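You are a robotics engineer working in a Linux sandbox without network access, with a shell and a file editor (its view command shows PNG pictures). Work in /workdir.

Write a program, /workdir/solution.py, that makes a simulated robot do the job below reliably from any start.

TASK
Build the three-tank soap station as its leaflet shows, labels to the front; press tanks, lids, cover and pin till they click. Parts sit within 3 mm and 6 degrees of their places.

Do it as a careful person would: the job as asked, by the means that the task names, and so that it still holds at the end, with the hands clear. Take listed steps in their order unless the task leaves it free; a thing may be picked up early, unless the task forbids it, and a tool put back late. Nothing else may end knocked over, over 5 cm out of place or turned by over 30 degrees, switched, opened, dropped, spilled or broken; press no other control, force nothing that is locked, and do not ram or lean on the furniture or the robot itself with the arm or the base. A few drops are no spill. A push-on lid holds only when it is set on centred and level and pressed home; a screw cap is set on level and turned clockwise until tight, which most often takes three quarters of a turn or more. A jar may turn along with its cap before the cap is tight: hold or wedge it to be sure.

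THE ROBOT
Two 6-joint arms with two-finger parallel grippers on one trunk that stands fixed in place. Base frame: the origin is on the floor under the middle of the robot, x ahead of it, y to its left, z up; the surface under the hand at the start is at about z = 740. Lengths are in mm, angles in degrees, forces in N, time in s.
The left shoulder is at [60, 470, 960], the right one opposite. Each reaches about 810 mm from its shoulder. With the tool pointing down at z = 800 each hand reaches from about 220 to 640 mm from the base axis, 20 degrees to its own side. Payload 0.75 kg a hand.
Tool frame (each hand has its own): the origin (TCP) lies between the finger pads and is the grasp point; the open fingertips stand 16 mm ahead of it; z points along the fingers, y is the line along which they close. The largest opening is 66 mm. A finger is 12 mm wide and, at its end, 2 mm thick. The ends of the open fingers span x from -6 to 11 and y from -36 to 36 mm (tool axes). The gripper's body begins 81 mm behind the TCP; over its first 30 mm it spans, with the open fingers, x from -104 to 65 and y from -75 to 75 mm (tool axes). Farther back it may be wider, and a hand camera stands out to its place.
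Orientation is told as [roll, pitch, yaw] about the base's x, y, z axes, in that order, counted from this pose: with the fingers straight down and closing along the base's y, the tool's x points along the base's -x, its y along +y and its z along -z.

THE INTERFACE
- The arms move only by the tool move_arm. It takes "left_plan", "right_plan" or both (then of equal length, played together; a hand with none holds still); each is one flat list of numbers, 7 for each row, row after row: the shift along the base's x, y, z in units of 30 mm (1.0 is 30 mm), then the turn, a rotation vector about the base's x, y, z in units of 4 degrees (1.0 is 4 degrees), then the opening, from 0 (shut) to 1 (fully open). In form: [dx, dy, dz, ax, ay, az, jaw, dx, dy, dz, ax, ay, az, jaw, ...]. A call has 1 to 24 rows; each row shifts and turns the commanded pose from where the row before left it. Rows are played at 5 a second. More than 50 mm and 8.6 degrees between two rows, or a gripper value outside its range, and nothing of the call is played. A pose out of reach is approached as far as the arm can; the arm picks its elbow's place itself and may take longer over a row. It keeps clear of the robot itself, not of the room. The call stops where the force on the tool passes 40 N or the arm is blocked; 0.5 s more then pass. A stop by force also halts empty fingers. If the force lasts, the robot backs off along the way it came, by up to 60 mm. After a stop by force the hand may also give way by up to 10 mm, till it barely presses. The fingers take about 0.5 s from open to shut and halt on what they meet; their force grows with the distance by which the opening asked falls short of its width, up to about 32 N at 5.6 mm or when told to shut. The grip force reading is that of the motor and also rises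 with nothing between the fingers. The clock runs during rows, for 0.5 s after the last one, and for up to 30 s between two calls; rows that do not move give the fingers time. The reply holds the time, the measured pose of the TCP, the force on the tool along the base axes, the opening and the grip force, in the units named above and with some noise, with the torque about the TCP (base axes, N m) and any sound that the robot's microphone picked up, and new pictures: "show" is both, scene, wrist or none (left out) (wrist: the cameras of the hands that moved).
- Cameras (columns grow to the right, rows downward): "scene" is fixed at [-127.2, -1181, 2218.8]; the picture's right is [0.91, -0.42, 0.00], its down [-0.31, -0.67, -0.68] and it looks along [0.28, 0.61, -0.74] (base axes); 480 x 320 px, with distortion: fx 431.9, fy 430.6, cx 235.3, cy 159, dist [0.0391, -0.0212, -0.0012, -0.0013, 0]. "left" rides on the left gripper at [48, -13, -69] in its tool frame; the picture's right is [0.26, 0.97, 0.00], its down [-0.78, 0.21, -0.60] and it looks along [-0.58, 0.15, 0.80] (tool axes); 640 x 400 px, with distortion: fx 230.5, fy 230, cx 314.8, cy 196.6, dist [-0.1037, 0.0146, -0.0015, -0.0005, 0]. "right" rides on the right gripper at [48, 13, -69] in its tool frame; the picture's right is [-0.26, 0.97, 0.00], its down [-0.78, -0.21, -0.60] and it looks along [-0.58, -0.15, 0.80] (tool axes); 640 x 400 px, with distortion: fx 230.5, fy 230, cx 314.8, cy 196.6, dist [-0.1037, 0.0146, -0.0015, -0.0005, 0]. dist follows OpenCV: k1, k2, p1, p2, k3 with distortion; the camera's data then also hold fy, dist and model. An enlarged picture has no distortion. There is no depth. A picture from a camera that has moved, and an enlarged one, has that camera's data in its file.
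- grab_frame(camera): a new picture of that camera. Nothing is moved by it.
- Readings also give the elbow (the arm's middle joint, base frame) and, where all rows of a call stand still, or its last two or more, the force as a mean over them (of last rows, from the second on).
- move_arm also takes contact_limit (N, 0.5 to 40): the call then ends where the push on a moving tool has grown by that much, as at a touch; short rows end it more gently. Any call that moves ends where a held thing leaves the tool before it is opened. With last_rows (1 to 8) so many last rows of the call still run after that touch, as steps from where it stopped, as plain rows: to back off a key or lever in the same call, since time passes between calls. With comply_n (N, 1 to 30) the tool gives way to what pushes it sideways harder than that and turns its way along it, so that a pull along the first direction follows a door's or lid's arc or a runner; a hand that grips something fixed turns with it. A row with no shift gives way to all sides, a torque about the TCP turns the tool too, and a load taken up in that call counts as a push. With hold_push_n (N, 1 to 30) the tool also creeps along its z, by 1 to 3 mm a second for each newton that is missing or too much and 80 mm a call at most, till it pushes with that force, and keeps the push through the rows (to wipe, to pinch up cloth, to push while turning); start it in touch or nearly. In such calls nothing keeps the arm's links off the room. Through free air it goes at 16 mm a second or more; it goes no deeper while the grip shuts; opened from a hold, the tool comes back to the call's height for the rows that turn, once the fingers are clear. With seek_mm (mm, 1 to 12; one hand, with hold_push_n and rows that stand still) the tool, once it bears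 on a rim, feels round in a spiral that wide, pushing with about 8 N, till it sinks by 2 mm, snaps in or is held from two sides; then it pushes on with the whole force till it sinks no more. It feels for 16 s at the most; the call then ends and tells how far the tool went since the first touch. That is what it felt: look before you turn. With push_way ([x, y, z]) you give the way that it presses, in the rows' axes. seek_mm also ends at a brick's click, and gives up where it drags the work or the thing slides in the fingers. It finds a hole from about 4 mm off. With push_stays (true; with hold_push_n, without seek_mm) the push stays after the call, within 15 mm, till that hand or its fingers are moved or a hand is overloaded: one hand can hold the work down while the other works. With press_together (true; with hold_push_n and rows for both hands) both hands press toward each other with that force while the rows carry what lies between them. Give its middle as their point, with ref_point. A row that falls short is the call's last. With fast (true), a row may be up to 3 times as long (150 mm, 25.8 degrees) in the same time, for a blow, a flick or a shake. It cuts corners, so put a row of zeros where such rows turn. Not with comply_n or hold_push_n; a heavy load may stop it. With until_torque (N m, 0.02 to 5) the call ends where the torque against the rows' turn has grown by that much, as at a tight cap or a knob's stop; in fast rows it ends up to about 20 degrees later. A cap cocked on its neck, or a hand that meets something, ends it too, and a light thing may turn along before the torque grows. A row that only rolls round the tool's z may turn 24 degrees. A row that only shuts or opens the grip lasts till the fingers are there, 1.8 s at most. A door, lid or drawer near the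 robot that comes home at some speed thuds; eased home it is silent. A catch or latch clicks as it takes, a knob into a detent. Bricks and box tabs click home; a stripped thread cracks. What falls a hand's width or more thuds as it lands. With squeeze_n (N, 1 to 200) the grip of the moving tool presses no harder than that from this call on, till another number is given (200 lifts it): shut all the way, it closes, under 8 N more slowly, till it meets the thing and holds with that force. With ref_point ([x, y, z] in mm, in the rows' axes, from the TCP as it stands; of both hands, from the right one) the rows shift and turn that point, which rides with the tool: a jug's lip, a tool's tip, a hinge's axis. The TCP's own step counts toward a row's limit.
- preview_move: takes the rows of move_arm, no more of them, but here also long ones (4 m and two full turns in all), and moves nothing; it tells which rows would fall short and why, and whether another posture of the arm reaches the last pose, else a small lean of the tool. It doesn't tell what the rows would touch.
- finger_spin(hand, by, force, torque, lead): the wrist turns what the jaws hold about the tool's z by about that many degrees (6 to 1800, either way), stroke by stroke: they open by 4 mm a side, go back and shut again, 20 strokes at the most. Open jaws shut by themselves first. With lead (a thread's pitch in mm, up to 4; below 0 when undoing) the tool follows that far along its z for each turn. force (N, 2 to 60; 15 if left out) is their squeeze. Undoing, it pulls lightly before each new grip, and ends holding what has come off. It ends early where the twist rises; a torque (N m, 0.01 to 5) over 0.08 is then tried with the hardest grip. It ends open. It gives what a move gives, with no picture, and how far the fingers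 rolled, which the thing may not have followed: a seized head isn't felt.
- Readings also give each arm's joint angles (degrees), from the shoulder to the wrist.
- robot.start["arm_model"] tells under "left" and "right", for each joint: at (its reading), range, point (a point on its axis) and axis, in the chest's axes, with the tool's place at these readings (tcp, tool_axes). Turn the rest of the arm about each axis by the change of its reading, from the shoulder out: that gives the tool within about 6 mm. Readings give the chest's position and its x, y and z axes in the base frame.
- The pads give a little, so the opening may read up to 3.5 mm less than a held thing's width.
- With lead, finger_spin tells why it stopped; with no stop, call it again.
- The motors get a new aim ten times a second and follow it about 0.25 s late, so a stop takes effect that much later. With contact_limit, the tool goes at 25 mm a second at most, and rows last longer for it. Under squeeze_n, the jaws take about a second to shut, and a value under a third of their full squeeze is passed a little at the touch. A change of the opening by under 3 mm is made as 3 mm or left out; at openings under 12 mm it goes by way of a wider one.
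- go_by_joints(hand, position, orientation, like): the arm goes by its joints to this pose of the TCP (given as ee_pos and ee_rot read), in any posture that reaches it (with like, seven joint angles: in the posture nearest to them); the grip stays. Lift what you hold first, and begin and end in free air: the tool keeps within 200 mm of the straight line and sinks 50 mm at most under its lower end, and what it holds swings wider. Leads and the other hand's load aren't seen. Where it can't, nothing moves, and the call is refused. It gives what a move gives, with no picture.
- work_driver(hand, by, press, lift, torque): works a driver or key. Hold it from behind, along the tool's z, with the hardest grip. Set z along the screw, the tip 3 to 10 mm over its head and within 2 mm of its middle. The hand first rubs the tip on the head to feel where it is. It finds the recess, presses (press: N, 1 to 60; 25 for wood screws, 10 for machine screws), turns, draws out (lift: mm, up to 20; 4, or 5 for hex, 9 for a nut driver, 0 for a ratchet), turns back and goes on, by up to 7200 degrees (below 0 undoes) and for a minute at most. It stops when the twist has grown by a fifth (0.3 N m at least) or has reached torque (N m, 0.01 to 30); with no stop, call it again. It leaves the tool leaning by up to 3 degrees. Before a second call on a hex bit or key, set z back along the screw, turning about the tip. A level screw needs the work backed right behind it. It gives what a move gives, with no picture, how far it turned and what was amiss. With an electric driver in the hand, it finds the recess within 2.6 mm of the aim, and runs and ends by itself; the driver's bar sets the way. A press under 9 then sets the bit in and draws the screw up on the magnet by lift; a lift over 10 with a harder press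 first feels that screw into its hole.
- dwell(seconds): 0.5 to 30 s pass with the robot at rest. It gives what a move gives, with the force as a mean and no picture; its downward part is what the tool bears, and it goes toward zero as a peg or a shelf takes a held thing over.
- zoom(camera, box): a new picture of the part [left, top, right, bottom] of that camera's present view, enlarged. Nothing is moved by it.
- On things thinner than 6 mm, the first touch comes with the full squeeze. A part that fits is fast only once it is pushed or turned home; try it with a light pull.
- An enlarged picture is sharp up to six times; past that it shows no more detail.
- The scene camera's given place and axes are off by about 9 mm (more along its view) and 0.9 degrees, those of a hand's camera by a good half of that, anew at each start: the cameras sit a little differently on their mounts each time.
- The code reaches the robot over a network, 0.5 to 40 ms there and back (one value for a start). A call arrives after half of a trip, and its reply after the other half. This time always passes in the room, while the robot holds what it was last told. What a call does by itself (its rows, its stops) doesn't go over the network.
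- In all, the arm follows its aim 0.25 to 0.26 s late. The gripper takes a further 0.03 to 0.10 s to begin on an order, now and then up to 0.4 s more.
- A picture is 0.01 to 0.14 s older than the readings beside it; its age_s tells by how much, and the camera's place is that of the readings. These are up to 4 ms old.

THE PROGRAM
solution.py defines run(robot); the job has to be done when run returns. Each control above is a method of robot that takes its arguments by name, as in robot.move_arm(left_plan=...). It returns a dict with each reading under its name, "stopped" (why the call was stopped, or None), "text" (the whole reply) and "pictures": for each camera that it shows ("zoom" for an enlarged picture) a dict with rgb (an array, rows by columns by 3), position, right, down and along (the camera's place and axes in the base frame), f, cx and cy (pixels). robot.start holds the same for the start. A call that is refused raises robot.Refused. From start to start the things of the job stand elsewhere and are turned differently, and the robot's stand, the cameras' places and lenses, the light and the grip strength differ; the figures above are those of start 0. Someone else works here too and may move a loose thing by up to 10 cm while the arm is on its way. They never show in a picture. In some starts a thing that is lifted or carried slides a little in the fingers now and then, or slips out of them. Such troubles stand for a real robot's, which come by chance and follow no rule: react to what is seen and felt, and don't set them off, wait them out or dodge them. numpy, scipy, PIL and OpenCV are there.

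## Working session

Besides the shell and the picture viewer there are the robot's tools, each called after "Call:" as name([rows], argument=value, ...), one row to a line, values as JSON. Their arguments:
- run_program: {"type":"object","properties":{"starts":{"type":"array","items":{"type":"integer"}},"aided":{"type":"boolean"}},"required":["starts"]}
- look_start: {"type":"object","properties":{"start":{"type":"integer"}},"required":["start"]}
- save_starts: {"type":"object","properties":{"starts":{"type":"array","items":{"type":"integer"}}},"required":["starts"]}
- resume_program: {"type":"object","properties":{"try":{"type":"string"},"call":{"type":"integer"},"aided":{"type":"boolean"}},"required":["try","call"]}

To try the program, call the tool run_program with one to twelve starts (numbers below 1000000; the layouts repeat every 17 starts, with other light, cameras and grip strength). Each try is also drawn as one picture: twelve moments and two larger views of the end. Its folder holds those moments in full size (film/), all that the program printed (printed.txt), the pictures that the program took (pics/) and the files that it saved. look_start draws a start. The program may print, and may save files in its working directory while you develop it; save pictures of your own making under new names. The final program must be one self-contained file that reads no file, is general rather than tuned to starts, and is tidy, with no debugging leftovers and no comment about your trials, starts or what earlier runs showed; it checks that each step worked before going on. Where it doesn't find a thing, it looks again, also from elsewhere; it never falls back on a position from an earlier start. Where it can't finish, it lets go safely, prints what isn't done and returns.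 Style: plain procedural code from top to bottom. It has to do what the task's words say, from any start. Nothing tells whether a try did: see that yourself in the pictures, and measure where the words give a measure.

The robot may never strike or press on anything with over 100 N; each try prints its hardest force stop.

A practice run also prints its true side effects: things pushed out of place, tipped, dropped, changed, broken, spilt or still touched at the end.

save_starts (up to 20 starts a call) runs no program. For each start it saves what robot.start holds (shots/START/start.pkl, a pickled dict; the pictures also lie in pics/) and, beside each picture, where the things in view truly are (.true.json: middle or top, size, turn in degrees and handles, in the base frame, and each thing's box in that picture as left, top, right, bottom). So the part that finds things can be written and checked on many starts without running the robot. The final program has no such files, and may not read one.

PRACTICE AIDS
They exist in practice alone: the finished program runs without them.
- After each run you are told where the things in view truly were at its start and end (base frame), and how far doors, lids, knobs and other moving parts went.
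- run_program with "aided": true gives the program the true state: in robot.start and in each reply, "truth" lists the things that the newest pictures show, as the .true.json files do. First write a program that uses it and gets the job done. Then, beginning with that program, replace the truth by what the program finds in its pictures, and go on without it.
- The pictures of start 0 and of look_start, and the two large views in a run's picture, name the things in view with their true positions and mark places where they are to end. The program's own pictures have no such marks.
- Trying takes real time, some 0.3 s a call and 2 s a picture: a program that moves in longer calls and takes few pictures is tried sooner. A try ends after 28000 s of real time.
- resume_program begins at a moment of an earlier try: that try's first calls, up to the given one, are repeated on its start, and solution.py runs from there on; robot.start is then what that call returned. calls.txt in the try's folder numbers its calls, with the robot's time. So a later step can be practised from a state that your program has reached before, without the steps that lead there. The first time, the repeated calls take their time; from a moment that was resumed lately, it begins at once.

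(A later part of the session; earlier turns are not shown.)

```bash
cd /workdir; cat src/60_find.py
```

```text
# ----------------------------------------------------------------------------
# Finding the board, the stand and the parts
# ----------------------------------------------------------------------------

KIT = make_shape(stand_parts() + board_parts(), 5)
LABEL = np.array([(-23.5, y, z) for y in range(-17, 18, 2) for z in range(44, 61, 2)])
TAB = np.array([(x, y, 10.0) for x in range(-58, -45, 2) for y in range(-10, 11, 2)])
GROUND = np.stack(np.meshgrid(np.arange(-230, 215, 4.0), np.arange(-560, 561, 4.0), [-3.0, 6, 20, 42], indexing="ij"), -1)


def wake(robot):
    """Sets up the state, learns how the cameras sit and parks both arms."""
    middle = pose((500, 0, BOARD_Z))
    cell = Record(robot=robot, arms=[make_arm(robot.start, hand) for hand in ("left", "right")], parts=make_parts(),
                  marks={name: Record(shape=shape, outline=shape, T=middle) for name, shape in (("stand", STAND), ("board", BOARD))},
                  cov=covariance(*ARM_DOUBT, *ARM_DOUBT, *[0] * 6), heard="")
    for arm in cell.arms:
        sight_fingers(cell, [arm_view(arm, robot.start["pictures"][arm.hand])])
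        aim_by_joints(cell, arm, arm.parked)
    return cell


def search_kit(cell, view):
    """The best fit of board and stand anywhere on the table."""
    fits = []
    for x, y in itertools.product((420, 500, 580), (-200, -120, -40, 40, 120)):
        T = pose((x, y, BOARD_Z))
        H = sensitivity(view, T)
        fits.append(locate(KIT, T, H @ cell.cov @ H.T + covariance(30, 30, 0.5, 0.1, 0.1, 3), [view], samples=4000))
    return max(fits, key=lambda fit: (fit.score - 0.3) * fit.count)


def find_kit(cell):
    """Looks down on the table from on high till board and stand are seen."""
    for y, arm in itertools.product((-40, 60, -140), cell.arms[::-1]):
        if not look_from(cell, arm, np.array([470, y, 800.0]), (-0.5, 0.35 * arm.side, 1), 420, cell.marks.values(), 0):
            continue
        view = photograph(cell, arm)
        fit = search_kit(cell, view)
        note("kit", fit.score, fit.count, fit.T[:3, 3])
        if fit.score > 0.42 and fit.count > 200:
            for mark in cell.marks.values():
                mark.T = pose((*fit.T[:2, 3], BOARD_Z), turn(EZ, rotvec(fit.T[:3, :3])[2]))
            cell.cov[36:, 36:] = np.tile(covariance(30, 30, 5), (2, 2)) + covariance(*(1.5, 1.5, 0.5) * 2)
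            H = sensitivity(view, cell.marks["board"].T)
            H[:, MARK_SLOTS["board"]] = ON_PLANE
            learn(cell, H, H @ cell.cov @ H.T + UNMODELLED, cell.marks["board"].T, fit)
            return
    raise Trouble("the stand is nowhere to be seen")


def find_stand(cell):
    """Looks down on the stand from on high, in case it has been moved."""
    stand, board = cell.marks["stand"], cell.marks["board"]
    for arm, toward in itertools.product(sorted(cell.arms, key=lambda arm: arm.held is not None), (-0.7, -0.2)):
        if not look_from(cell, arm, apply(stand.T, (0, 0, 80)), (toward, 0.4 * arm.side, 1), 340, [stand, *cell.parts], 0):
            continue
        views = [photograph(cell, arm)]
        sight_mark(cell, "board", views, blockers_for(cell, arm, board))
        loose = blockers_for(cell, arm, stand, *[part for part in cell.parts if part.fitted])
        fits = [locate(stand.outline, stand.T, covariance(8, 8, 1, 0.3, 0.3, 3), views, others=loose)]
        if fits[0].score < 0.42:
            fits += [locate(stand.outline, shifted(stand.T, (x, y, 0)), covariance(22, 22, 1, 0.3, 0.3, 10), views,
                            others=loose, samples=4000) for x in range(-90, 91, 45) for y in range(-90, 91, 45)]
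        fit = max(fits, key=lambda fit: fit.worth)
        note("find stand", round(fits[0].score, 2), round(fit.score, 2), fit.count, step_between(stand.T, fit.T))
        if fit.score > 0.36 and fit.count > 150:
            move_mark(cell, "stand", stepped(stand.T, ON_PLANE @ ON_PLANE.T @ step_between(stand.T, fit.T)))
            doubt_mark(cell, "stand", 2.0, 0.7)
            sight_mark(cell, "stand", views, blockers_for(cell, arm, stand))
            return
    raise Trouble("the stand is not seen")


def silhouette(view, things, grow=0):
    """The pixels that things cover."""
    mask = np.zeros(view.size[::-1], np.uint8)
    for shape, T in things:
        for piece in shape.solids:
            pixels, depth = project(view, apply(T, piece.points))
            if np.sum(depth > 3) > 2:
                corners = np.clip(pixels[depth > 3], -9000, 9000).round().astype(np.int32)
                cv2.fillConvexPoly(mask, cv2.convexHull(corners), 1)
    return cv2.dilate(mask, np.ones((2 * grow + 1,) * 2, np.uint8)) > 0


def board_mask(cell, view):
    """The pixels whose lines of sight end on the board."""
    lines = rays(view, np.stack(np.meshgrid(*map(np.arange, view.size)), -1))
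    reach = (BOARD_Z - view.T[2, 3]) / np.minimum(lines[..., 2:], -1e-3)
    ends = apply(inv(cell.marks["board"].T), view.T[:3, 3] + reach * lines)[..., :2]
    return np.all((ends > BOARD.low[:2] + 2) & (ends < BOARD.high[:2] - 2), -1)


def finger_mask(view):
    return silhouette(view, [(finger, view.T @ T) for finger, T in view.fingers], 4)


def balance_colours(cell, views):
    """Learns a camera's colour cast from the brown of the board."""
    browns = [chroma(view.rgb)[board_mask(cell, view) & ~finger_mask(view) & (view.rgb[..., 1] > 50)] for view in views]
    views[0].arm.cast[:] = np.median(np.vstack(browns), axis=0) - (0.13, -0.135)
    for view in views:
        view.cache.clear()


def mark_odd(cell, view):
    """Adds to a view's colours where something grey, black or white stands out from board or table."""
    if "odd" in view.cache:
        return
    light = cv2.GaussianBlur(np.log(view.rgb[..., 1] + np.float32(10)), (0, 0), 1.0)
    table = cv2.morphologyEx(light, cv2.MORPH_CLOSE, np.ones((35, 35), np.uint8))
    busy = cv2.morphologyEx(light, cv2.MORPH_GRADIENT, np.ones((7, 7), np.uint8))
    on_board = board_mask(cell, view) | silhouette(view, [(HOLDERS, cell.marks["board"].T)])
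    apart = cv2.erode(np.clip(2.5 * np.maximum(table - light, busy) - 0.5, 0, 1), np.ones((3, 3), np.uint8))
    view.cache["odd"] = colour_map(view, "grey") * np.where(on_board, 1, apart)


def likely_places(cell, views, colour, count):
    """Where on the table the views agree on a colour that no known thing accounts for, with the patches' sizes."""
    points = apply(cell.marks["board"].T, GROUND.reshape(-1, 3))
    known = things_in_sight(cell, cell.marks["board"]) + [(HOLDERS, cell.marks["board"].T)] * (colour == "amber")
    total, seen = np.zeros((2, len(points)))
    for view in views:
        pixels, depth = project(view, points)
        inside = np.flatnonzero(in_picture(view, pixels, depth))
        x, y = np.round(pixels[inside]).astype(int).T
        clear = ~(finger_mask(view) | silhouette(view, known, 1))[y, x]
        total[inside] += clear * colour_map(view, colour)[y, x]
        seen[inside] += np.where(clear, 1, 0.1)
    share = (total / (seen + 0.7)).reshape(GROUND.shape[:3])
    flat, places = cv2.GaussianBlur(share.max(2), (0, 0), 1.5), []
    while len(places) < count and flat.max() > 0.33:
        peak = np.unravel_index(flat.argmax(), flat.shape)
        patches = cv2.connectedComponents((flat > 0.62 * flat[peak]).astype(np.uint8))[1]
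        patch = patches == patches[peak]
        middle = GROUND[patch][:, 1].mean(0)
        if colour == "odd" and patch.sum() < 400:
            patch &= np.linalg.norm(GROUND[:, :, 1] - GROUND[peak][1], axis=-1) < 22
            middle = GROUND[patch][:, 1].mean(0)
        places.append((apply(cell.marks["board"].T, middle), 16 * patch.sum()))
        flat[cv2.dilate(patch.astype(np.uint8), np.ones((7, 7), np.uint8)) > 0] = 0
    return places


def ways_to_lie(cell, kind, place):
    """The part's resting poses round a place, turned every way."""
    local = apply(inv(cell.marks["board"].T), place)[:2]
    inside = min(np.min(local - BOARD.low[:2]), np.min(BOARD.high[:2] - local))
    heights = [BOARD_Z + 1] * int(inside > -12) + [TABLE_Z] * int(inside < 8)
    poses = []
    for rest, height in itertools.product(kind.rests, heights):
        span = 360 / len(kind.turns) if abs(rest[2, 2]) > 0.99 else 360
        poses += list(pose((*place[:2], height), turn(EZ, np.arange(0, span, 18))) @ rest)
    return poses


def scaled(view, place, pixels_per_mm):
    """The view halved till it has about that scale at a place."""
    scale = view.K[0, 0] / np.linalg.norm(place - view.T[:3, 3])
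    return halved(view, int(max(np.log2(scale / pixels_per_mm) + 0.5, 0)))


def same_pose(kind, A, B, shift=6.0, angle=20.0):
    middles = apply(A, kind.shape.centre), apply(B, kind.shape.centre)
    return np.linalg.norm(middles[0] - middles[1]) < shift and gap(A @ kind.turns, B)[1].min() < angle


def rough_poses(kind, colour, guesses, views, others, reach, count):
    """The few of the guesses, shifted a little, whose outlines best match the views."""
    shifts = np.arange(-reach, reach + 1, reach / 5)
    steps = np.array([(x, y, 0, 0, 0, yaw) for x in shifts for y in shifts for yaw in (-6, 0, 6)])
    rated = []
    for T in guesses:
        middle = pose(apply(T, kind.shape.centre), T[:3, :3])
        scores = 0
        for view in views:
            edges = visible_edges(kind.sketch, T, view, others)
            edges.points = edges.points - kind.shape.centre
            scores = scores + (score_steps(edges, middle, steps, 2, colour, 50) - 0.15) * np.sqrt(edges.outer.sum())
        rated.append((scores.max(), stepped(middle, steps[scores.argmax()]) @ pose(-kind.shape.centre)))
    poses = []
    for _, T in sorted(rated, key=lambda entry: -entry[0]):
        if len(poses) < count and not any(same_pose(kind, T, other) for other in poses):
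            poses.append(T)
    return poses


def about_middle(kind, T, *sigmas):
    """The covariance of a pose whose middle shifts and turns by that much."""
    lever = np.eye(6)
    lever[:3, 3:] = np.cross(np.eye(3), T[:3, 3] - apply(T, kind.shape.centre)).T * DEG
    return lever @ covariance(*sigmas) @ lever.T


def telltale_worth(part, T, view, others):
    """Above zero where the view shows a tank's label or the pan's tab where this pose has it, below where not."""
    points = apply(T, TAB if part.kind is PAN else LABEL)
    pixels, depth = project(view, points)
    shown = in_picture(view, pixels, depth) & ~behind(view, points, others)
    x, y = np.round(pixels[shown]).astype(int).T
    if part.kind is PAN:
        return 150 * np.sum(colour_map(view, "odd")[y, x] - 0.5) / len(points)
    if part.kind is TANK and unit(view.T[:3, 3] - points[0]) @ -T[:3, 0] > 0.2:
        return 150 * np.sum(0.6 - colour_map(view, part.colour)[y, x]) / len(points)
    return 0.0


def weigh_pose(part, T, views, coarse, others):
    """Fits a part to several views, each of which may be a little off."""
    kind, singles = part.kind, []
    prior = np.linalg.inv(about_middle(kind, T, 5, 5, 2.5, 8, 8, 8))
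    T = fit_pose(kind.sketch, T, coarse, prior, part.colour, others, (6, 5, 4)).T
    prior = np.linalg.inv(about_middle(kind, T, 1, 1, 1, 1.5, 1.5, 1.5))
    for view, rough in zip(views, coarse):
        single = fit_pose(kind.sketch, T, [rough], prior, part.colour, others, (4,))
        if view is not rough:
            fine = scaled(view, apply(T, kind.shape.centre), 2.8)
            single = fit_pose(kind.shape, single.T, [fine], prior, part.colour, others, (6, 4), T)
        single.worth += telltale_worth(part, single.T, rough, others)
        singles.append(single)
    counts = np.array([single.count + 1 for single in singles])
    middle = stepped(T, counts @ step_between(T, np.array([single.T for single in singles])) / counts.sum())
    return Record(T=middle, worth=sum(single.worth for single in singles), count=counts.sum(),
                  score=counts @ [single.score for single in singles] / counts.sum())


def weigh_poses(cell, part, place, views, reach, count):
    """Fits of the ways in which a part may lie at a place, the best first."""
    kind, others = part.kind, things_in_sight(cell, part)
    coarse = [scaled(view, place, 1.0) for view in views]
    for view in coarse if part.colour is None else ():
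        mark_odd(cell, view)
    guesses = ways_to_lie(cell, kind, place) + ([] if part.T is None else [part.T])
    fits = [weigh_pose(part, T, views, coarse, others)
            for T in rough_poses(kind, part.colour or "odd", guesses, coarse[-3:], others, reach, count)]
    if kind is PAN:
        other_way = max(fits, key=lambda fit: fit.worth).T @ pose(R=turn(EZ, 180))
        fits.append(weigh_pose(part, other_way, views, coarse, others))
    return sorted(fits, key=lambda fit: -fit.worth)


def guess_part(cell, part, place, views):
    """How well, and in what pose, a part would account for a patch in the clearest of the wide views."""
    others = things_in_sight(cell, part)
    probes = place + np.array(list(itertools.product((-15, 15), (-15, 15), (5, 25))))

    def clearness(view):
        shown = in_picture(view, *project(view, probes)) & ~behind(view, probes, others)
        return shown.sum() / (150 + np.linalg.norm(place - view.T[:3, 3]))

    return weigh_poses(cell, part, place, sorted(views, key=clearness)[-4:], 10 + part.shape.radius / 6, 5)[0]


def find_parts(cell, views):
    """Gives the parts that have no pose the patches that suit them best."""
    for family in (("green",), ("blue",), ("amber", "orange"), ("red",), (None,)):
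        fits = {}
        for view in views:
            view.cache.clear()
            if family[0] is None:
                mark_odd(cell, view)
        while missing := {p.kind.name: p for p in cell.parts if p.T is None and p.colour in family}:
            offers = []
            places = likely_places(cell, views, family[0] or "odd", 3 if family[0] else 7)
            for (place, area), (name, part) in itertools.product(places, missing.items()):
                if part.kind.area[0] < area < part.kind.area[1]:
                    key = next((k for k in fits if k[0] == name and np.linalg.norm(k[1:] - place) < 7), (name, *place))
                    if key not in fits:
                        fits[key] = guess_part(cell, part, place, views)
                        note(part.name, place, area, round(fits[key].score, 2), round(fits[key].worth), fits[key].count, round(tilt_of(fits[key].T)))
                    misses = sum(np.linalg.norm(miss - place) < 30 for miss in part.misses)
                    offers.append((fits[key].worth / np.sqrt(fits[key].count) - 0.5 * misses, part, key))
            worth, part, key = max(offers, key=lambda offer: offer[0], default=(0, None, None))
            if worth < 0.3:
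                break
            part.T, part.sure, fits[key].worth = fits[key].T, False, 0


def look_over(cell, arm, y, toward, twist):
    """A wide view of a stretch of the board, from which the arm's errors are learnt too."""
    if not look_from(cell, arm, apply(cell.marks["board"].T, (-30, y, 20)), toward, 340, [cell.marks["stand"]], twist):
        return []
    views = [photograph(cell, arm)]
    sight_marks(cell, arm, views)
    return views


def survey(cell):
    views = []
    for arm in cell.arms[::-1]:
        own = []
        for y, toward, twist in ((90, (-0.5, 0.5, 1), 0), (200, (-0.7, 0, 1), -70), (300, (0, 0, 1), 70),
                                 (330, (-0.6, 0.6, 1), 0), (260, (0.1, 0.7, 1), -110), (150, (-1, 0.5, 0.8), 110)):
            own += look_over(cell, arm, y * arm.side, np.multiply(toward, (1, arm.side, 1)), twist * arm.side)
            if len(own) in (1, 4) and arm.held is None:
                sight_fingers(cell, close_up(cell, arm, apply(tool_pose(arm), [(0, -45, 16), (0, 45, 16), (0, 0, -15)])))
        refresh(own)
        balance_colours(cell, own)
        views += own
    refresh(views)
    return views


def find_missing(cell):
    """Looks again for what has no pose: first round where it last was, then everywhere."""
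    missing = [part for part in cell.parts if part.T is None]
    if missing and all(part.last is not None for part in missing):
        views = []
        for place in (apply(part.last, part.shape.centre) for part in missing):
            arm = nearer_arm(cell, place)
            y = apply(inv(cell.marks["board"].T), place)[1]
            for toward, twist in (((-0.8, 0.1, 1), -60), ((-0.3, 0.8, 1), 0), ((0, 0, 1), 70)):
                views += look_over(cell, arm, y, np.multiply(toward, (1, arm.side, 1)), twist * arm.side)
        refresh(views)
        find_parts(cell, views)
    for _ in range(2):
        if any(part.T is None for part in cell.parts):
            views = survey(cell)
            for view in views:
                drop_the_vanished(cell, view)
            find_parts(cell, views)
    for part in cell.parts:
        part.last = None


def lose(part):
    part.last, part.T = part.last if part.T is None else part.T, None
    part.sure = part.fitted = part.clicked = part.done = False


def drop_the_vanished(cell, view):
    """Forgets the poses of loose parts that a view plainly shows not to be there."""
    for part in cell.parts:
        if part.T is not None and not part.fitted and part is not view.arm.held:
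            middle = apply(part.T, part.shape.centre)
            points = middle + 0.6 * (apply(part.T, part.kind.points) - middle)
            pixels, depth = project(view, points)
            shown = in_picture(view, pixels, depth, 10) & ~behind(view, points, blockers_for(cell, view.arm, part))
            if shown.mean() > 0.6 and depth.mean() < 420:
                x, y = np.round(pixels[shown]).astype(int).T
                if colour_map(view, part.colour or "grey")[y, x].mean() < 0.12:
                    note("vanished", part.name)
                    lose(part)


def nearer_arm(cell, place):
    return min(cell.arms, key=lambda arm: np.linalg.norm(place - arm.shoulder))


def grounded(part, T):
    """The pose set down flat on the board or the table, where it is within a trifle of that."""
    ups = (part.kind.rests[:, None] @ part.kind.turns)[..., 2, :3].reshape(-1, 3) @ T[:3, :3].T
    lean = np.cross(ups[ups[:, 2].argmax()], EZ) / DEG
    if ups[:, 2].max() > np.cos(2.5 * DEG):
        middle = pose(apply(T, part.shape.centre))
        T = middle @ pose(R=turn(lean, 1)) @ inv(middle) @ T
    lowest = apply(T, part.shape.corners)[:, 2].min()
    level = BOARD_Z if lowest > (BOARD_Z + TABLE_Z) / 2 else TABLE_Z
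    return shifted(T, EZ * (level - lowest) * (-5 < lowest - level < 1.5))


def inspect(cell, part):
    """Looks closely at a part from several sides, till it is plain how it lies."""
    place = apply(part.T, part.shape.centre)
    arm, views, fits = nearer_arm(cell, place), [], []
    level = part.T[:3, np.argsort(np.abs(part.T[2, :3]))[:2]].T * [1, 1, 0]
    sides = unit(np.vstack([level, -level])) @ turn(EZ, 20)
    for side in [*sides[np.argsort(-sides @ (arm.shoulder - place))], 0 * EZ]:
        if not look_from(cell, arm, place, side + EZ, 165 + 0.6 * part.shape.radius, [part]):
            continue
        views += close_up(cell, arm, place + (part.shape.radius + 12) * sphere_directions(30))
        if len(views) < 2:
            continue
        refresh(views)
        fits = weigh_poses(cell, part, place, views, 10, 8)
        rival = max([fit.worth for fit in fits if not same_pose(part.kind, fit.T, fits[0].T)], default=0)
        note("inspect", part.name, len(views), round(fits[0].score, 2), round(fits[0].worth), round(rival), round(tilt_of(fits[0].T)))
        if fits[0].worth - max(rival, 0) > 30 or (len(views) > 2 and fits[0].worth < 0):
            break
    if not fits or fits[0].worth < 20:
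        lose(part)
        part.misses.append(place)
        raise Trouble(f"the {part.name} is not where it seemed to be")
    part.T, part.sure = grounded(part, fits[0].T), True
```

```bash
cd /workdir; cat src/70_plan.py
```

```text
# ----------------------------------------------------------------------------
# Choosing hand and grip. Where no one grip suits both the part as it lies and
# its seat, the part is put down on a free spot of the board and taken anew
# ----------------------------------------------------------------------------

BACK_OFF = pose((0, 0, -38))
GAZE = np.array([-0.49, 0, 0.87])        # from the camera to the pads, in the tool's frame
RELAY_COST = 150.0
GRAZE_COST = 200.0
FAIR_CROWDING = 8.0


def jaw_for(width, play=10):
    return min(max(width + play, 13.0), FULL_WIDTH)


def seat_of(cell, part):
    return cell.marks["stand"].T @ part.seat


def way_to_seat(kind):
    """Shifts from the seat, in the stand's axes, that a part passes on its way in."""
    if kind is PAN:
        return np.array([(-85, 0, 28), (-45, 0, 22), (-28, 0, 3), (0, 0, 1.0)])
    return np.array([(-35 if kind is PIN else -58, 0, kind.depth + 16), (0, 0, kind.depth + 8), (0, 0, 0.0)])


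def way_to_rest(kind):
    return np.array([(0, 0, {PUMP.name: 42, PAN.name: 40}.get(kind.name, 28)), (0, 0, 0.0)])


def way_from(cell, part):
    """Shifts that a part passes as it is taken up, the last first: a pan in the stand is drawn out."""
    if part.kind is PAN and gap(part.T, seat_of(cell, part))[0] < 45:
        return (way_to_seat(PAN) - EZ) @ part.T[:3, :3].T
    return way_to_rest(part.kind)


def passes(tools, way):
    """The tool's poses on the way of a part, and backed off from its end."""
    return np.stack([shifted(tools, shift) for shift in way] + [tools @ BACK_OFF])


def posture_cost(arm, tools, way):
    """How awkward the postures are for these tool poses; infinite where they are out of reach."""
    cost = np.full(tools.shape[:-2], np.inf)
    wrist = tools[..., :3, 3] - HAND * tools[..., :3, 2]
    near = (np.linalg.norm(wrist - arm.shoulder, axis=-1) < 612) & (wrist[..., 2] > TABLE_Z + 45)
    joints = joints_for(arm, passes(tools[near], way))
    room, swing = joint_room(joints).min(0), np.ptp(joints, axis=0).max(-1)
    stretch = np.sum(np.maximum([50, 34] - joints[..., [2, 4]].min(0), 0) ** 2, -1)
    cost[near] = np.where((room > 1.5) & (swing < 45), 60 / (np.maximum(room, 0) + 1) + 0.3 * stretch + 0.2 * swing, np.inf)
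    return cost


def crowding(cell, arm, part, tool, width, way):
    """The cost of the hand's nearness to other things on that way, and the jaw to use.
    It is infinite at a touch, save that the fingers may graze table or board at a high cost."""
    poses = passes(tool, way)
    poses = np.concatenate([poses, stepped(poses[:-1], step_between(poses[:-1], poses[1:]) / 2)])
    joints, obstacles = joints_for(arm, poses), obstacles_of(cell, part)
    for play, extra in ((10, 0), (5, 60)):
        jaw = jaw_for(width, play)
        free = arm_clearance(arm, joints, obstacles, jaw).min()
        if free >= 0.8:
            return extra + 50 / (free + 0.5), jaw
        if free < -5:
            break
    loose = [thing for thing in obstacles if thing[0] is not ROOM and thing[0] is not BOARD]
    grazes = free > -2.3 and arm_clearance(arm, joints, loose, jaw).min() > 0.8
    return GRAZE_COST + 100 * (0.8 - free) if grazes else np.inf, jaw


def room_map(cell, part):
    """For the board in cells of 3 mm, how far the nearest other thing is."""
    free, back = np.ones((320, 140), np.uint8), inv(cell.marks["board"].T)
    for shape, T in [(HOLDERS, cell.marks["board"].T)] + things_in_sight(cell, part, cell.marks["board"]):
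        for piece in shape.solids:
            cells = apply(back @ T, piece.points)[:, :2] / 3 + [75, 160]
            cv2.fillConvexPoly(free, cv2.convexHull(np.round(cells).astype(np.int32)), 0)
    return 3 * cv2.distanceTransform(free, cv2.DIST_L2, 5)


def relay_poses(cell, part, each=7, taboo=()):
    """Roomy places on the board to put a part down, in each of its steady poses and turned every way."""
    room, board, poses = room_map(cell, part), cell.marks["board"].T, []
    grid = np.array([(x, y, 0) for x in range(-168, 120, 9) for y in range(-390, 391, 9)], float)
    for middle, radius in taboo:
        grid = grid[np.linalg.norm((apply(board, grid) - middle)[:, :2], axis=1) > radius]
    remote = 0.08 * np.abs(apply(board, grid)[:, 1]) + 0.15 * np.maximum(grid[:, 0] + 60, 0)
    for rest in part.kind.steady:
        for T in pose(R=turn(EZ, np.arange(0, 360, 20))) @ rest:
            points = apply(T, part.kind.points)[:, :2]
            cells = np.unique(np.round(points / 9) * 3, axis=0) + grid[:, None, :2] / 3 + [75, 160]
            free = room[np.clip(cells[..., 1], 0, 319).astype(int), np.clip(cells[..., 0], 0, 139).astype(int)].min(1)
            borne = np.all((grid[:, :2] + 0.6 * points.min(0) - 12 > BOARD.low[:2])
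                           & (grid[:, :2] + 0.6 * points.max(0) + 12 < BOARD.high[:2]), 1)
            worth = np.where(borne & (free > 8), np.minimum(free, 45) - remote, -np.inf)
            for _ in range(each):
                if np.isfinite(worth.max(initial=-np.inf)):
                    spot = grid[worth.argmax()]
                    poses.append(board @ shifted(T, spot))
                    worth[np.linalg.norm(grid - spot, axis=1) < 45] = -np.inf
    return np.array(poses).reshape(-1, 4, 4)


def cheapest_chain(costs):
    """Stops and holds from the first stop to the second, by what each hold costs at each stop."""
    reach, came, best, chain = np.full(len(costs), np.inf), [], np.inf, None
    reach[0] = 0
    for moves in range(1, 5):
        taken = reach[:, None] + costs
        total = taken.min(0) + costs
        came.append((taken.argmin(0), total.argmin(1)))
        reach = total.min(1) + RELAY_COST
        if reach[1] < best:
            best, chain, stop = reach[1], [], 1
            for source, hold in came[::-1]:
                chain.insert(0, (source[hold[stop]], stop, hold[stop]))
                stop = chain[0][0]
        reach[:2] = np.inf
    return chain


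def cheapest_way_out(costs):
    """One hold from the first stop to any stop past the second."""
    total = costs[0] + costs[2:]
    if np.isfinite(total).any():
        stop, hold = np.unravel_index(total.argmin(), total.shape)
        return [(0, stop + 2, hold)]
    return None


def view_cost(cell, arm, tools):
    """How poorly the camera sees the stand from these tool poses."""
    stand = cell.marks["stand"]
    local = apply(inv(tools @ arm.camera), apply(stand.T, STAND.points[::25]))
    share = np.all(np.abs(local[..., :2]) < local[..., 2:] * [1.3, 0.8], -1).mean(-1)
    return 1000 * np.maximum(0.25 - share, 0)


def hold_costs(cell, part, tools, ways):
    """What it costs to hold the part at each stop, turned each way, by each hand and grip."""
    grips = part.kind.grips
    costs = np.stack([np.concatenate([posture_cost(arm, tools[stops], way) for stops, way in
                                      zip((slice(0, 1), slice(1, 2), slice(2, None)), ways)]) for arm in cell.arms], 2)
    for g, width in enumerate(grips.width):
        points, slack = hand_points(0, jaw_for(width))
        free = (tools[2:, :, g, 2, :3] @ points.T - slack).min(-1) + tools[2:, :, g, 2, 3] - BOARD_Z
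        costs[2:, :, :, g] += np.where(free > 0.8, 20 / (np.abs(free) + 0.5), np.inf)[..., None]
    for hand, arm in enumerate(cell.arms):
        costs[1, :, hand] += view_cost(cell, arm, shifted(tools[1], ways[1][0]))
    upward = 1 + tools[..., 2, :3] @ GAZE
    upward[1] *= 2.25
    costs += 20 * upward[:, :, None]
    for hand, grip, stop, penalty in part.shunned:
        costs[stop, :, hand] += penalty * np.exp(-(gap(grips.T, grip)[1] / 25) ** 2)
    return costs + grips.cost + FAIR_CROWDING


def search_moves(cell, part, relays, choose):
    """The best moves over these relay poses, each with its hand, grip and end. Crowding is checked as needed."""
    kind, grips = part.kind, part.kind.grips
    stops = np.array([part.T, seat_of(cell, part), *relays])
    ways = [way_from(cell, part), way_to_seat(kind) @ stops[1, :3, :3].T] + [way_to_rest(kind)] * len(relays)
    tools = (stops[:, None] @ kind.turns)[:, :, None] @ grips.T
    costs, checked = hold_costs(cell, part, tools, ways), set()
    least = costs.min(1)
    while len(checked) < 3000 and (chain := choose(least.reshape(len(stops), -1))):
        moves, holds = [], []
        for start, end, hold in chain:
            hand, g = divmod(hold, len(grips.T))
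            first, last = (costs[stop, :, hand, g].argmin() for stop in (start, end))
            holds += [(start, first, hand, g), (end, last, hand, g)]
            moves.append(Record(arm=cell.arms[hand], grip=grips.T[g], width=grips.width[g], final=end == 1,
                                twist=kind.turns[first], end=stops[end] @ kind.turns[last]))
        for stop, twist, hand, g in sorted(set(holds) - checked):
            checked.add((stop, twist, hand, g))
            cost, _ = crowding(cell, cell.arms[hand], part, tools[stop, twist, g], grips.width[g], ways[stop])
            allowed = cost < GRAZE_COST or (stop == 0 and len(relays) > 0)
            costs[stop, twist, hand, g] += cost - FAIR_CROWDING if allowed else np.inf
            least[stop, hand, g] = costs[stop, :, hand, g].min()
            if cost > FAIR_CROWDING + 1 + len(checked) / 15:
                break
        else:
            return moves
    return None


def plan_moves(cell, part):
    return (search_moves(cell, part, [], cheapest_chain)
            or search_moves(cell, part, relay_poses(cell, part), cheapest_chain))


def plan_clearing(cell, part):
    """A loose part that keeps this one from being taken or seated, and a move that puts it out of the way."""
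    front = shifted(seat_of(cell, part), way_to_seat(part.kind)[0])
    ends = apply(np.array([part.T, front]), part.shape.centre)
    loose = [other for other in cell.parts if other is not part and other.T is not None and not other.fitted]
    loose.sort(key=lambda other: np.linalg.norm(apply(other.T, other.shape.centre) - ends[:, None], axis=-1).min())
    rest = list(cell.parts)
    for other in loose[:7]:
        rest = [one for one in rest if one is not other]
        if moves := plan_moves(Record(**{**vars(cell), "parts": rest}), part):
            stops = [*ends, *(apply(move.end, part.shape.centre) for move in moves)]
            taboo = [(stop, part.shape.radius + other.shape.radius + 25) for stop in stops]
            if moves := search_moves(cell, other, relay_poses(cell, other, 7, taboo), cheapest_way_out):
                return other, moves[0]
            rest.append(other)
    return None


def easiest_grip(cell, part, T):
    """The least cost at which a hand could take the part, if it lay so."""
    grips, way, best = part.kind.grips, way_to_rest(part.kind), np.inf
    for arm in cell.arms:
        costs = posture_cost(arm, T @ grips.T, way) + grips.cost + 30 * (1 + (T @ grips.T)[:, 2, 2])
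        for g in np.argsort(costs)[:40]:
            if costs[g] < best:
                best = min(best, costs[g] + crowding(cell, arm, part, T @ grips.T[g], grips.width[g], way)[0])
    return best


def fingertip_poses(point):
    """Tool poses from all round that have the lower corner of the shut fingertips at a point."""
    ways = sphere_directions(160)
    R = (frames_along(-ways[ways[:, 2] > 0.55])[:, None] @ turn(EZ, np.arange(0, 360, 30))).reshape(-1, 3, 3)
    tips = np.array([(-2, 0, 16), (8.1, 0, 16)]) @ R.transpose(0, 2, 1)
    lower = 0.5 + np.clip((tips[:, 0, 2] - tips[:, 1, 2]) / 3, -0.5, 0.5)[:, None]
    return pose(point - (1 - lower) * tips[:, 0] - lower * tips[:, 1], R)


def best_hand(cell, part, tools, way):
    """The arm and the one of these tool poses that go the way most easily with shut fingers, if any does."""
    best, choice = np.inf, None
    for arm in cell.arms:
        swing = np.abs(joints_for(arm, tools) - arm.joints).sum(1)
        costs = posture_cost(arm, tools, way) + 60 * (1 + tools[:, 2, 2]) + 0.05 * swing
        for i in np.argsort(costs)[:90]:
            if costs[i] < best:
                extra = crowding(cell, arm, part, tools[i], 0, way)[0]
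                if extra < GRAZE_COST and costs[i] + extra < best:
                    best, choice = costs[i] + extra, (arm, tools[i])
    return choice


def pushing_poses(part, way):
    """Tool poses that have the shut fingers just short of a part, low down and in line with its middle."""
    middle, foot = apply(part.T, part.shape.centre), apply(part.T, part.shape.corners)[:, 2].min()
    steps, tools = np.outer(np.arange(part.shape.radius + 36, 0, -1.5), -way), []
    for tool in fingertip_poses(np.r_[middle[:2], 0.7 * foot + 0.3 * middle[2] + 2]):
        free = clearance(apply(tool, hand_points(0, 0)[0][::2]) + steps[:, None], 0.0, [(part.shape, part.T)], 5.0)
        if free[0] > 3 > free.min():
            tools.append(shifted(tool, steps[np.argmax(free < 3) - 1]))
    return np.array(tools).reshape(-1, 4, 4)


def plan_nudge(cell, part):
    """A free shift along the ground after which the part is easier to take, with a hand to push it so."""
    now, offers = easiest_grip(cell, part, part.T), []
    points, obstacles = apply(shifted(part.T, 2 * EZ), part.kind.points), obstacles_of(cell, part)
    for length, angle in itertools.product((12, 24, 45), range(0, 360, 30)):
        shift = turn(EZ, angle) @ EX * length
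        free = clearance(points + np.linspace(0 * shift, shift, 6)[:, None], 0.0, obstacles)
        x, y, _ = apply(inv(cell.marks["board"].T) @ shifted(part.T, shift), part.shape.centre)
        if x > TABLE_FRONT + 20 and abs(y) < 540 and free.min() > min(free[0], 1) - 0.5:
            offers.append((easiest_grip(cell, part, shifted(part.T, shift)) + 0.3 * length, shift))
    for cost, shift in sorted(offers, key=lambda offer: offer[0]):
        stroke = shift + 4 * unit(shift)
        way = np.array([40 * EZ, 0 * EZ, stroke])
        if cost < 0.7 * now and (choice := best_hand(cell, part, pushing_poses(part, unit(shift)), way)):
            return *choice, stroke
    return None
```

```bash
cd /workdir; cat src/80_work.py src/90_main.py
```

```text
# ----------------------------------------------------------------------------
# Taking, putting down and fitting parts
# ----------------------------------------------------------------------------

def around(part, T, margin):
    return apply(T, part.shape.centre + (part.shape.corners - part.shape.centre) * (1 + margin / part.shape.radius))


def held_pose(arm):
    return tool_pose(arm) @ arm.in_hand


def still_holds(arm):
    return arm.held is not None and arm.width > max(arm.grip_width - 6, 0.4)


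def sight_load(cell, arm, views):
    """Measures how the part sits in the hand: about as it was gripped, unless it has plainly slid.
    Tells whether it was seen there."""
    part, tool = arm.held, tool_pose(arm, views[0].joints)
    if not still_holds(arm):
        raise Trouble(f"the {part.name} has slipped out of the fingers")
    T, others = tool @ arm.gripped, things_in_sight(cell)
    spread = np.kron(np.eye(2), tool[:3, :3])
    spread[:3, 3:] = np.cross(tool[:3, :3].T, T[:3, 3] - apply(tool, PAD)).T * DEG
    refresh(views)
    firm, slid = (locate(part.shape, T, spread @ covariance(*doubt) @ spread.T, views, part.colour, others, 3)
                  for doubt in ((1.3, 0.5, 1.3, 0.8, 1.3, 0.8), (6, 1.2, 6, 3, 14, 3)))
    has_slid = slid.worth > max(firm.worth, 0) + 0.06 * slid.count + 2
    note("load", part.name, round(firm.score, 2), firm.count, step_between(arm.gripped, inv(tool) @ firm.T), round(slid.score, 2), step_between(arm.gripped, inv(tool) @ slid.T), "SLID" * int(has_slid))
    fit = slid if has_slid else firm
    if fit.worth < 0.06 * fit.count or fit.count < 30:
        return False
    arm.in_hand = inv(tool) @ fit.T
    note_truth(cell, part, held_pose(arm))
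    if has_slid:
        arm.gripped = arm.in_hand
    return True


def take(cell, part, move):
    """Comes up to a part, looks at it once more, grips it and lifts it."""
    arm, known = move.arm, [other for other in cell.parts if other.T is not None]
    part.T = part.T @ move.twist
    _, opening = crowding(cell, arm, part, part.T @ move.grip, move.width, way_from(cell, part))
    travel(cell, arm, joints_for(arm, part.T @ move.grip @ BACK_OFF), opening)
    wide = photograph(cell, arm)
    sight_marks(cell, arm, [wide])
    drop_the_vanished(cell, wide)
    if any(other.T is None for other in known):
        raise Trouble("something has been moved")
    fit = locate(part.shape, part.T, about_middle(part.kind, part.T, 2.5, 2.5, 2, 1, 1, 2.5),
                 close_up(cell, arm, around(part, part.T, 12)) or [wide], part.colour, things_in_sight(cell, part), 3)
    note("take", part.name, round(fit.score, 2), fit.count, step_between(part.T, fit.T))
    part.sure = False
    if fit.worth < 0.05 * fit.count + 1:
        raise Trouble(f"the {part.name} does not lie as it did")
    part.T, tool, way = fit.T, fit.T @ move.grip, way_from(cell, part)
    note_truth(cell, part, part.T)
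    arm.way_back = [tool @ BACK_OFF]
    move_tool(cell, arm, tool @ pose((0, 0, -16)))
    settle(cell, arm, tool @ pose((0, 0, -16)), 1.5)
    move_tool(cell, arm, tool, 5.0)
    settle(cell, arm, tool, 1.0, 3)
    note("at grip", step_between(tool, tool_pose(arm)))
    set_jaw(cell, arm, 0.0)
    note("width", arm.width, move.width)
    if not max(move.width - 4.5, 0.4) < arm.width < move.width + 2:
        raise Trouble(f"the fingers missed the {part.name}")
    slip = step_between(inv(move.grip), inv(tool_pose(arm)) @ part.T)
    arm.held, arm.grip_width = part, move.width
    arm.in_hand = arm.gripped = stepped(inv(move.grip), slip * [1, 0, 1, 0, 0, 0])
    out, upright = unit(way[-2]), part.kind is PUMP and tilt_of(part.T) < 30
    if not slide(cell, arm, shifted(tool_pose(arm), (28 if upright else 7) * out), out):
        release(cell, arm)
        raise Trouble(f"the {part.name} sticks")
    arm.way_back = [shifted(tool, shift) for shift in way[-2::-1]]
    draw_back(cell, arm)
    if not sight_load(cell, arm, close_up(cell, arm, around(part, held_pose(arm), 10))):
        raise Trouble(f"the {part.name} is not seen in the hand")


def draw_back(cell, arm):
    """Takes the hand out to free air by the way that was noted as it went in."""
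    while arm.way_back:
        move_tool(cell, arm, arm.way_back[0], 6.0)
        del arm.way_back[0]


def release(cell, arm):
    """Opens the fingers a little and draws the hand back."""
    arm.held.T, arm.held = held_pose(arm), None
    arm.way_back = [tool_pose(arm) @ pose((0, 0, -10)), tool_pose(arm) @ BACK_OFF]
    set_jaw(cell, arm, jaw_for(arm.grip_width - 3))
    draw_back(cell, arm)


def suits(cell, arm, tool, way):
    """Whether the hand can bring its load along a way to a pose, now that it is known how it sits."""
    joints = joints_for(arm, passes(tool, way))
    return (joint_room(joints).min() > -1 and np.ptp(joints, axis=0).max() < 60
            and arm_clearance(arm, joints, obstacles_of(cell), jaw_for(arm.grip_width - 3)).min() > -2.5)


def put_down(cell, arm, T):
    part, above = arm.held, shifted(T, way_to_rest(arm.held.kind)[0])
    travel(cell, arm, joints_for(arm, above @ inv(arm.in_hand)))
    views = [photograph(cell, arm)]
    sight_marks(cell, arm, views)
    seen = sight_load(cell, arm, views)
    tool, arm.way_back = T @ inv(arm.in_hand), [above @ inv(arm.in_hand)]
    if not suits(cell, arm, tool, way_to_rest(part.kind)):
        arm.way_back = []
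        raise Trouble(f"the {part.name} has slid too far to be put down there")
    move_tool(cell, arm, shifted(tool, 6 * EZ))
    settle(cell, arm, shifted(tool, 6 * EZ), 1.5)
    push(cell, arm, shifted(tool, -1.5 * EZ), -EZ, 1.0)
    note("put", step_between(T, held_pose(arm)))
    relax(cell, arm)
    release(cell, arm)
    part.T, part.sure, part.shunned = T, seen, [entry for entry in part.shunned if entry[2] == 1]


def set_aside(cell, arm):
    """Puts the held part on a free spot: flat if the present grip allows that, else aslant."""
    part, way = arm.held, way_to_rest(arm.held.kind)
    flat = (relay_poses(cell, part, 3)[:, None] @ part.kind.turns).reshape(-1, 4, 4)
    along = (flat @ inv(arm.in_hand))[:, :3, 2]
    for slant in (0, 15, 30, 50, 90):
        angles = np.minimum(np.arccos(np.clip(-along[:, 2], -1, 1)) / DEG, slant)
        spots = pose(flat[:, :3, 3], turn(unit(np.cross(along, -EZ)), angles) @ flat[:, :3, :3])
        spots = shifted(spots, np.outer(BOARD_Z - apply(spots, part.shape.corners)[..., 2].min(1), EZ))
        tools = spots @ inv(arm.in_hand)
        costs = posture_cost(arm, tools, way) + 60 * (1 + tools[:, 2, 2])
        for i in np.argsort(costs)[:80]:
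            if costs[i] < np.inf and crowding(cell, arm, part, tools[i], arm.grip_width, way)[0] < 30:
                put_down(cell, arm, spots[i])
                part.sure = False
                return
    raise Trouble(f"there is no place to put the {part.name}")


def outline_station(cell):
    """Adds the parts that are firmly in place to the edges by which the stand is sighted."""
    firm = [moved_parts(part.kind.solids, part.seat[:3, 3]) for part in cell.parts
            if part.done and part.kind not in (PAN, PLATE)]
    cell.marks["stand"].outline = make_shape(sum(firm, stand_parts()), 3)


def sight_stand(cell, arm, views, least=0.28):
    return sight_mark(cell, "stand", views, blockers_for(cell, arm, cell.marks["stand"]), least)


def aim_at_seat(cell, arm, seat, first):
    """The tool's pose that seats the held part, from pictures that show both it and the stand."""
    part, wide, before = arm.held, photograph(cell, arm), arm.in_hand
    near = np.vstack([around(part, held_pose(arm), 15), around(part, cell.marks["stand"].T @ seat, 15)])
    views = [wide] + close_up(cell, arm, near)
    stand, seen = sight_stand(cell, arm, views, 0.28 if first else 0.22), sight_load(cell, arm, views)
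    if stand is None:
        raise Trouble("the stand is not seen where it was")
    if first and not seen:
        raise Trouble(f"the {part.name} is not seen in the hand")
    if not first and not same_pose(part.kind, before, arm.in_hand, 5, 6):
        raise Trouble(f"the {part.name} has been knocked")
    tool = stand @ seat @ inv(arm.in_hand)
    if first and not suits(cell, arm, tool, way_to_seat(part.kind) @ stand[:3, :3].T):
        raise Trouble(f"the {part.name} has slid too far to be fitted")
    return tool


def push(cell, arm, tool, way, force):
    """Drives the tool toward a pose with that much force on top. Gives how far it stays short."""
    path = line_path(arm, tool, 4.0)
    drive(cell, arm, np.vstack([path, path[-1:]]), torque_for(arm, way * force))
    miss = step_between(tool_pose(arm), tool)
    note("push", force, miss, cell.reply[arm.hand + "_contact_force"], arm.width)
    return miss[:3] @ way


def slide(cell, arm, tool, way):
    """Works the tool along a way to a pose, in short pushes that get harder where it sticks.
    Tells whether it got there."""
    forces = [1.0, 3.0, 6.0, 10.0]
    while (left := step_between(tool_pose(arm), tool)[:3] @ way) > 3 and forces:
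        stride = min(left, 8)
        if push(cell, arm, shifted(tool, (stride - left) * way), way, forces[0]) > stride - 2.5:
            del forces[0]
    return left <= 3


def feel_in(cell, arm, tool, depth):
    """Lowers the part till it has entered its hole, trying round the aim where it sits on the rim."""
    back, across = cell.marks["stand"].T[:3, :2].T
    for x, y in ((0, 0), (0, 0), (0.9, 0), (-0.9, 0), (0, 1.2), (0, -1.2), (1.8, 0.6), (-1.8, -0.6), (2.7, -0.6), (-2.7, 0.6)):
        aim = shifted(tool, x * back + y * across)
        above = shifted(aim, (depth + 3) * EZ)
        move_tool(cell, arm, above, 4.0)
        settle(cell, arm, above, 0.8, 3)
        note("above", step_between(above, tool_pose(arm)))
        entered = shifted(aim, max(depth - 8, 0) * EZ)
        if any(push(cell, arm, entered, -EZ, force) < 3 + (depth > 8) for force in (1.5, 4.0)):
            return aim
    raise Trouble(f"the {arm.held.name} does not find its hole")


def press_home(cell, arm, tool, full):
    """Presses down harder and harder: in full, or till a snap is heard."""
    try:
        for force in (5, 10, 15, 20, 24, 27, 30):
            push(cell, arm, shifted(tool, EZ * max(tool_pose(arm)[2, 3] - tool[2, 3] - 2, 0)), -EZ, force)
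            if force_on(cell, arm) > 32 or (not full and force > 12 and "snap" in cell.heard):
                break
    except Trouble as trouble:
        print(trouble)
    drive(cell, arm, [arm.joints], torque_for(arm, -3 * EZ))


def insert(cell, arm, seat):
    """Carries the held part to the stand and works it into its seat (a pose in the stand's frame)."""
    part, kind = arm.held, arm.held.kind
    way = way_to_seat(kind) @ cell.marks["stand"].T[:3, :3].T
    tool = cell.marks["stand"].T @ seat @ inv(arm.in_hand)
    if not suits(cell, arm, tool, way):
        raise Trouble(f"this grip does not bring the {part.name} to its seat")
    travel(cell, arm, joints_for(arm, shifted(tool, way[0])))
    tool = aim_at_seat(cell, arm, seat, True)
    settle(cell, arm, shifted(tool, way[0]), 4.0, 2)
    arm.way_back = [shifted(tool, way[1]), shifted(tool, way[0])]
    move_tool(cell, arm, shifted(tool, way[1]))
    tool, cell.heard = aim_at_seat(cell, arm, seat, False), ""
    if kind is PAN:
        back = cell.marks["stand"].T[:3, 0]
        for shift in (-28 * back + 3 * EZ, -12 * back + 1.5 * EZ):
            move_tool(cell, arm, shifted(tool, shift), 5.0)
            settle(cell, arm, shifted(tool, shift), 0.8)
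        push(cell, arm, shifted(tool, -0.3 * EZ), back, 0.0)
    else:
        tool = feel_in(cell, arm, tool, kind.depth)
        if kind.press is None:
            slide(cell, arm, tool, -EZ)
        push(cell, arm, tool, -EZ, 2.0)
    if kind.press is None:
        relax(cell, arm)
    else:
        press_home(cell, arm, tool, False)
        if "snap" not in cell.heard:
            press_home(cell, arm, tool, False)
    part.fitted, part.clicked = True, "snap" in cell.heard
    doubt_mark(cell, "stand", 1.0, 0.4)
    release(cell, arm)


def bring_fingertips(cell, arm, tool, height):
    """Takes the shut fingers to that height over a tool pose, and learns there how the arm errs."""
    travel(cell, arm, joints_for(arm, shifted(tool, height * EZ)), jaw_for(20))
    sight_marks(cell, arm, [photograph(cell, arm)])
    set_jaw(cell, arm, 0.0)


def press_on(cell, part, point):
    """Presses a point of a fitted part home with the tips of the shut fingers."""
    choice = best_hand(cell, None, fingertip_poses(apply(part.T, point) + 7 * EZ), np.array([23 * EZ, 0 * EZ]))
    if choice is None:
        raise Trouble(f"no hand can press on the {part.name}")
    arm, on_part = choice[0], inv(part.T) @ choice[1]
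    bring_fingertips(cell, arm, choice[1], 21)
    above = part.T @ on_part
    arm.way_back = [shifted(above, 5 * EZ), shifted(above, 23 * EZ)]
    move_tool(cell, arm, above)
    settle(cell, arm, above, 1.2)
    cell.heard = ""
    push(cell, arm, shifted(above, -7 * EZ), -EZ, 1.0)
    press_home(cell, arm, shifted(above, -11 * EZ), part.kind is not PIN)
    part.clicked |= "snap" in cell.heard
    doubt_mark(cell, "stand", 0.7, 0.3)
    draw_back(cell, arm)


def nudge(cell, part, arm, tool, stroke):
    """Pushes a loose part along with the shut fingers. It has to be looked for afterwards."""
    on_part = inv(part.T) @ tool
    bring_fingertips(cell, arm, tool, 40)
    tool = part.T @ on_part
    arm.way_back = [shifted(tool, 40 * EZ)]
    move_tool(cell, arm, shifted(tool, 12 * EZ))
    settle(cell, arm, shifted(tool, 12 * EZ), 1.5)
    move_tool(cell, arm, tool, 5.0)
    settle(cell, arm, tool, 1.5, 2)
    part.T = shifted(part.T, stroke)
    lose(part)
    arm.way_back = [shifted(tool, stroke - 6 * unit(stroke) + rise * EZ) for rise in (2, 45)]
    move_tool(cell, arm, shifted(tool, stroke), 3.0)
    note("nudged", step_between(shifted(tool, stroke), tool_pose(arm)), cell.reply[arm.hand + "_contact_force"])
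    draw_back(cell, arm)


def make_room(cell, part):
    """Helps where no grip will do: puts aside what is in the way, or pushes the part to where it can be taken."""
    part.sure = False
    if clearing := plan_clearing(cell, part):
        other, move = clearing
        note("clear", other.name, other.sure, move.end[:3, 3])
        if other.sure:
            take(cell, other, move)
            put_down(cell, move.arm, move.end)
        else:
            inspect(cell, other)
            make_room(cell, part)
    elif nudging := plan_nudge(cell, part):
        note("nudge", part.name, nudging[0].hand, nudging[2], 180 - tilt_of(nudging[1]))
        nudge(cell, part, *nudging)
    else:
        raise Trouble(f"no grip takes the {part.name} to its seat")


def seen_in_stand(cell, part, toward):
    """The pose of a fitted part in the stand's frame, seen from one side; none where it is not seen."""
    stand, target = cell.marks["stand"], apply(seat_of(cell, part), part.shape.centre)
    for arm in sorted(cell.arms, key=lambda arm: -np.abs(arm.joints - arm.parked).max()):
        side = stand.T[:3, :3] @ np.multiply(toward, (1, arm.side, 1))
        if look_from(cell, arm, target, side, 170 + 0.5 * part.shape.radius, [stand, *cell.parts]):
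            break
    else:
        return None
    views = [photograph(cell, arm)] + close_up(cell, arm, around(part, part.T, 35))
    seen = sight_stand(cell, arm, views)
    if seen is None:
        find_stand(cell)
        return None
    T = seen @ inv(stand.T) @ part.T
    fit = locate(part.shape, T, about_middle(part.kind, T, 1.5, 1.5, 2.5, 2, 2, 2), views, part.colour,
                 things_in_sight(cell, part), 3)
    middle = apply(fit.T, part.shape.centre)
    sight, blur = unit(middle - views[0].T[:3, 3]), 70 / part.shape.radius
    T = shifted(fit.T, sight * np.clip(sight @ (apply(seen @ part.seat, part.shape.centre) - middle), -blur, blur))
    note("seat", part.name, round(fit.score, 2), fit.count, round(fit.worth), step_between(nearest_seat(part, inv(seen) @ fit.T), inv(seen) @ fit.T), step_between(fit.T, T)[:3])
    note_truth(cell, part, cell.marks["stand"].T @ inv(seen) @ T)
    return inv(seen) @ T if fit.worth > 0.06 * fit.count + 2 else None


def nearest_seat(part, T):
    seats = part.seat @ part.kind.turns
    return seats[gap(seats, T)[1].argmin()]


def seat_miss(cell, part):
    """How far the part's middle is from its place (in the stand's axes) and how far it is turned."""
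    miss = np.full(3, np.inf), np.inf
    for toward in ((-1, 0.3, 0.75), (-1, -0.2, 0.45), (-0.7, 0.6, 0.9)):
        if (T := seen_in_stand(cell, part, toward)) is not None:
            seat, part.T = nearest_seat(part, T), cell.marks["stand"].T @ T
            miss = apply(T, part.shape.centre) - apply(seat, part.shape.centre), gap(seat, T)[1]
            if sits_home(*miss):
                part.T = cell.marks["stand"].T @ seat
                break
    return miss


def sits_home(shift, angle):
    return np.linalg.norm(shift) < 2.4 and angle < 5.5


def secure(cell, part):
    """Checks a part in its seat, presses it again if need be, and gives it up for taking anew if that fails."""
    kind = part.kind
    if part.clicked and kind in (LID, COVER):
        press_on(cell, part, kind.press[0])
    for again in range(4):
        shift, angle = seat_miss(cell, part)
        if sits_home(shift, angle) and (part.clicked or not kind.press):
            break
        entered = np.linalg.norm(shift[:2]) < 4 and shift[2] < kind.depth - 1 and angle < 8
        if again == 3 or not kind.press or not entered:
            break
        press_on(cell, part, kind.press[(again + 1) % len(kind.press)])
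    if not sits_home(shift, angle) and not (part.clicked and shift[2] < 3):
        part.fitted = part.sure = part.clicked = part.done = False
        raise Trouble(f"the {part.name} does not sit in its place")
    part.done = True
    outline_station(cell)


def fit_part(cell, part):
    """Takes a part from where it lies to its seat."""
    while not part.fitted:
        if not part.sure:
            inspect(cell, part)
        moves = plan_moves(cell, part)
        if moves is None:
            part.failures += 1
            if part.failures < 2 and sum(other.kind is part.kind and not other.done for other in cell.parts) > 1:
                return
            make_room(cell, part)
            return
        move = moves[0]
        note("plan", part.name, [(m.arm.hand, m.width, round(tilt_of(m.end @ m.grip)), round(tilt_of(m.end))) for m in moves])
        hand, seat = int(move.arm is cell.arms[1]), inv(cell.marks["stand"].T) @ move.end
        penalty = 25 + 25 * part.failures
        part.shunned.append((hand, move.grip, 0, penalty))
        take(cell, part, move)
        if not move.final:
            put_down(cell, move.arm, move.end)
            continue
        part.shunned = [entry for entry in part.shunned if entry[2] == 1] + [(hand, move.grip, 1, penalty)]
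        try:
            insert(cell, move.arm, seat)
        except Trouble as trouble:
            if not still_holds(move.arm):
                raise
            print(trouble)
            draw_back(cell, move.arm)
            find_stand(cell)
            insert(cell, move.arm, seat)
    secure(cell, part)


def recover(cell):
    """Brings the hands out to free air, empty."""
    for arm in cell.arms:
        if arm.held is not None and not still_holds(arm):
            arm.held.T = held_pose(arm)
            lose(arm.held)
            arm.held = None
        if arm.held is None and arm.way_back and arm.opening == 0 and arm.width > 1:
            set_jaw(cell, arm, jaw_for(arm.width))
        draw_back(cell, arm)
        if arm.held is not None:
            set_aside(cell, arm)


def do_step(cell, parts):
    """Fits the parts of one step of the leaflet, in whatever order works."""
    troubled = False
    while todo := [part for part in parts if not part.done]:
        part = min(todo, key=lambda part: (part.failures, part.T is None))
        if part.failures > 11:
            raise Trouble(f"the {part.name} could not be fitted")
        try:
            if troubled:
                recover(cell)
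            troubled = False
            checkpoint(cell, part.name)
            if part.T is None or any(other.T is None and other.last is not None for other in cell.parts):
                find_missing(cell)
            if part.T is None:
                raise Trouble(f"the {part.name} is not found")
            fit_part(cell, part)
        except (Trouble, cell.robot.Refused) as trouble:
            print(trouble)
            note("TROUBLE", trouble)
            part.failures, troubled = part.failures + 1, True


def check_loose_fits(cell):
    """Looks once more at the parts that only lie or hang in the stand, and fits again what has shifted."""
    for part in cell.parts:
        if part.kind in (PAN, PLATE):
            part.done = False
            do_step(cell, [part])


def leave(cell):
    """Puts down whatever is held and parks both arms."""
    for _ in range(4):
        try:
            recover(cell)
            for arm in cell.arms:
                travel(cell, arm, arm.parked, FULL_WIDTH)
            return
        except (Trouble, cell.robot.Refused) as trouble:
            print(trouble)


def run(robot):
    cell = wake(robot)
    try:
        find_kit(cell)
        find_missing(cell)
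        for kind in (PAN, PUMP, PLATE, TANK, LID, COVER, PIN):
            do_step(cell, [part for part in cell.parts if part.kind is kind])
        check_loose_fits(cell)
    except (Trouble, robot.Refused) as trouble:
        print(trouble)
    leave(cell)
    left_over = [part.name for part in cell.parts if not part.done]
    print("Not fitted: " + ", ".join(left_over) if left_over else "The soap station is built.")
```

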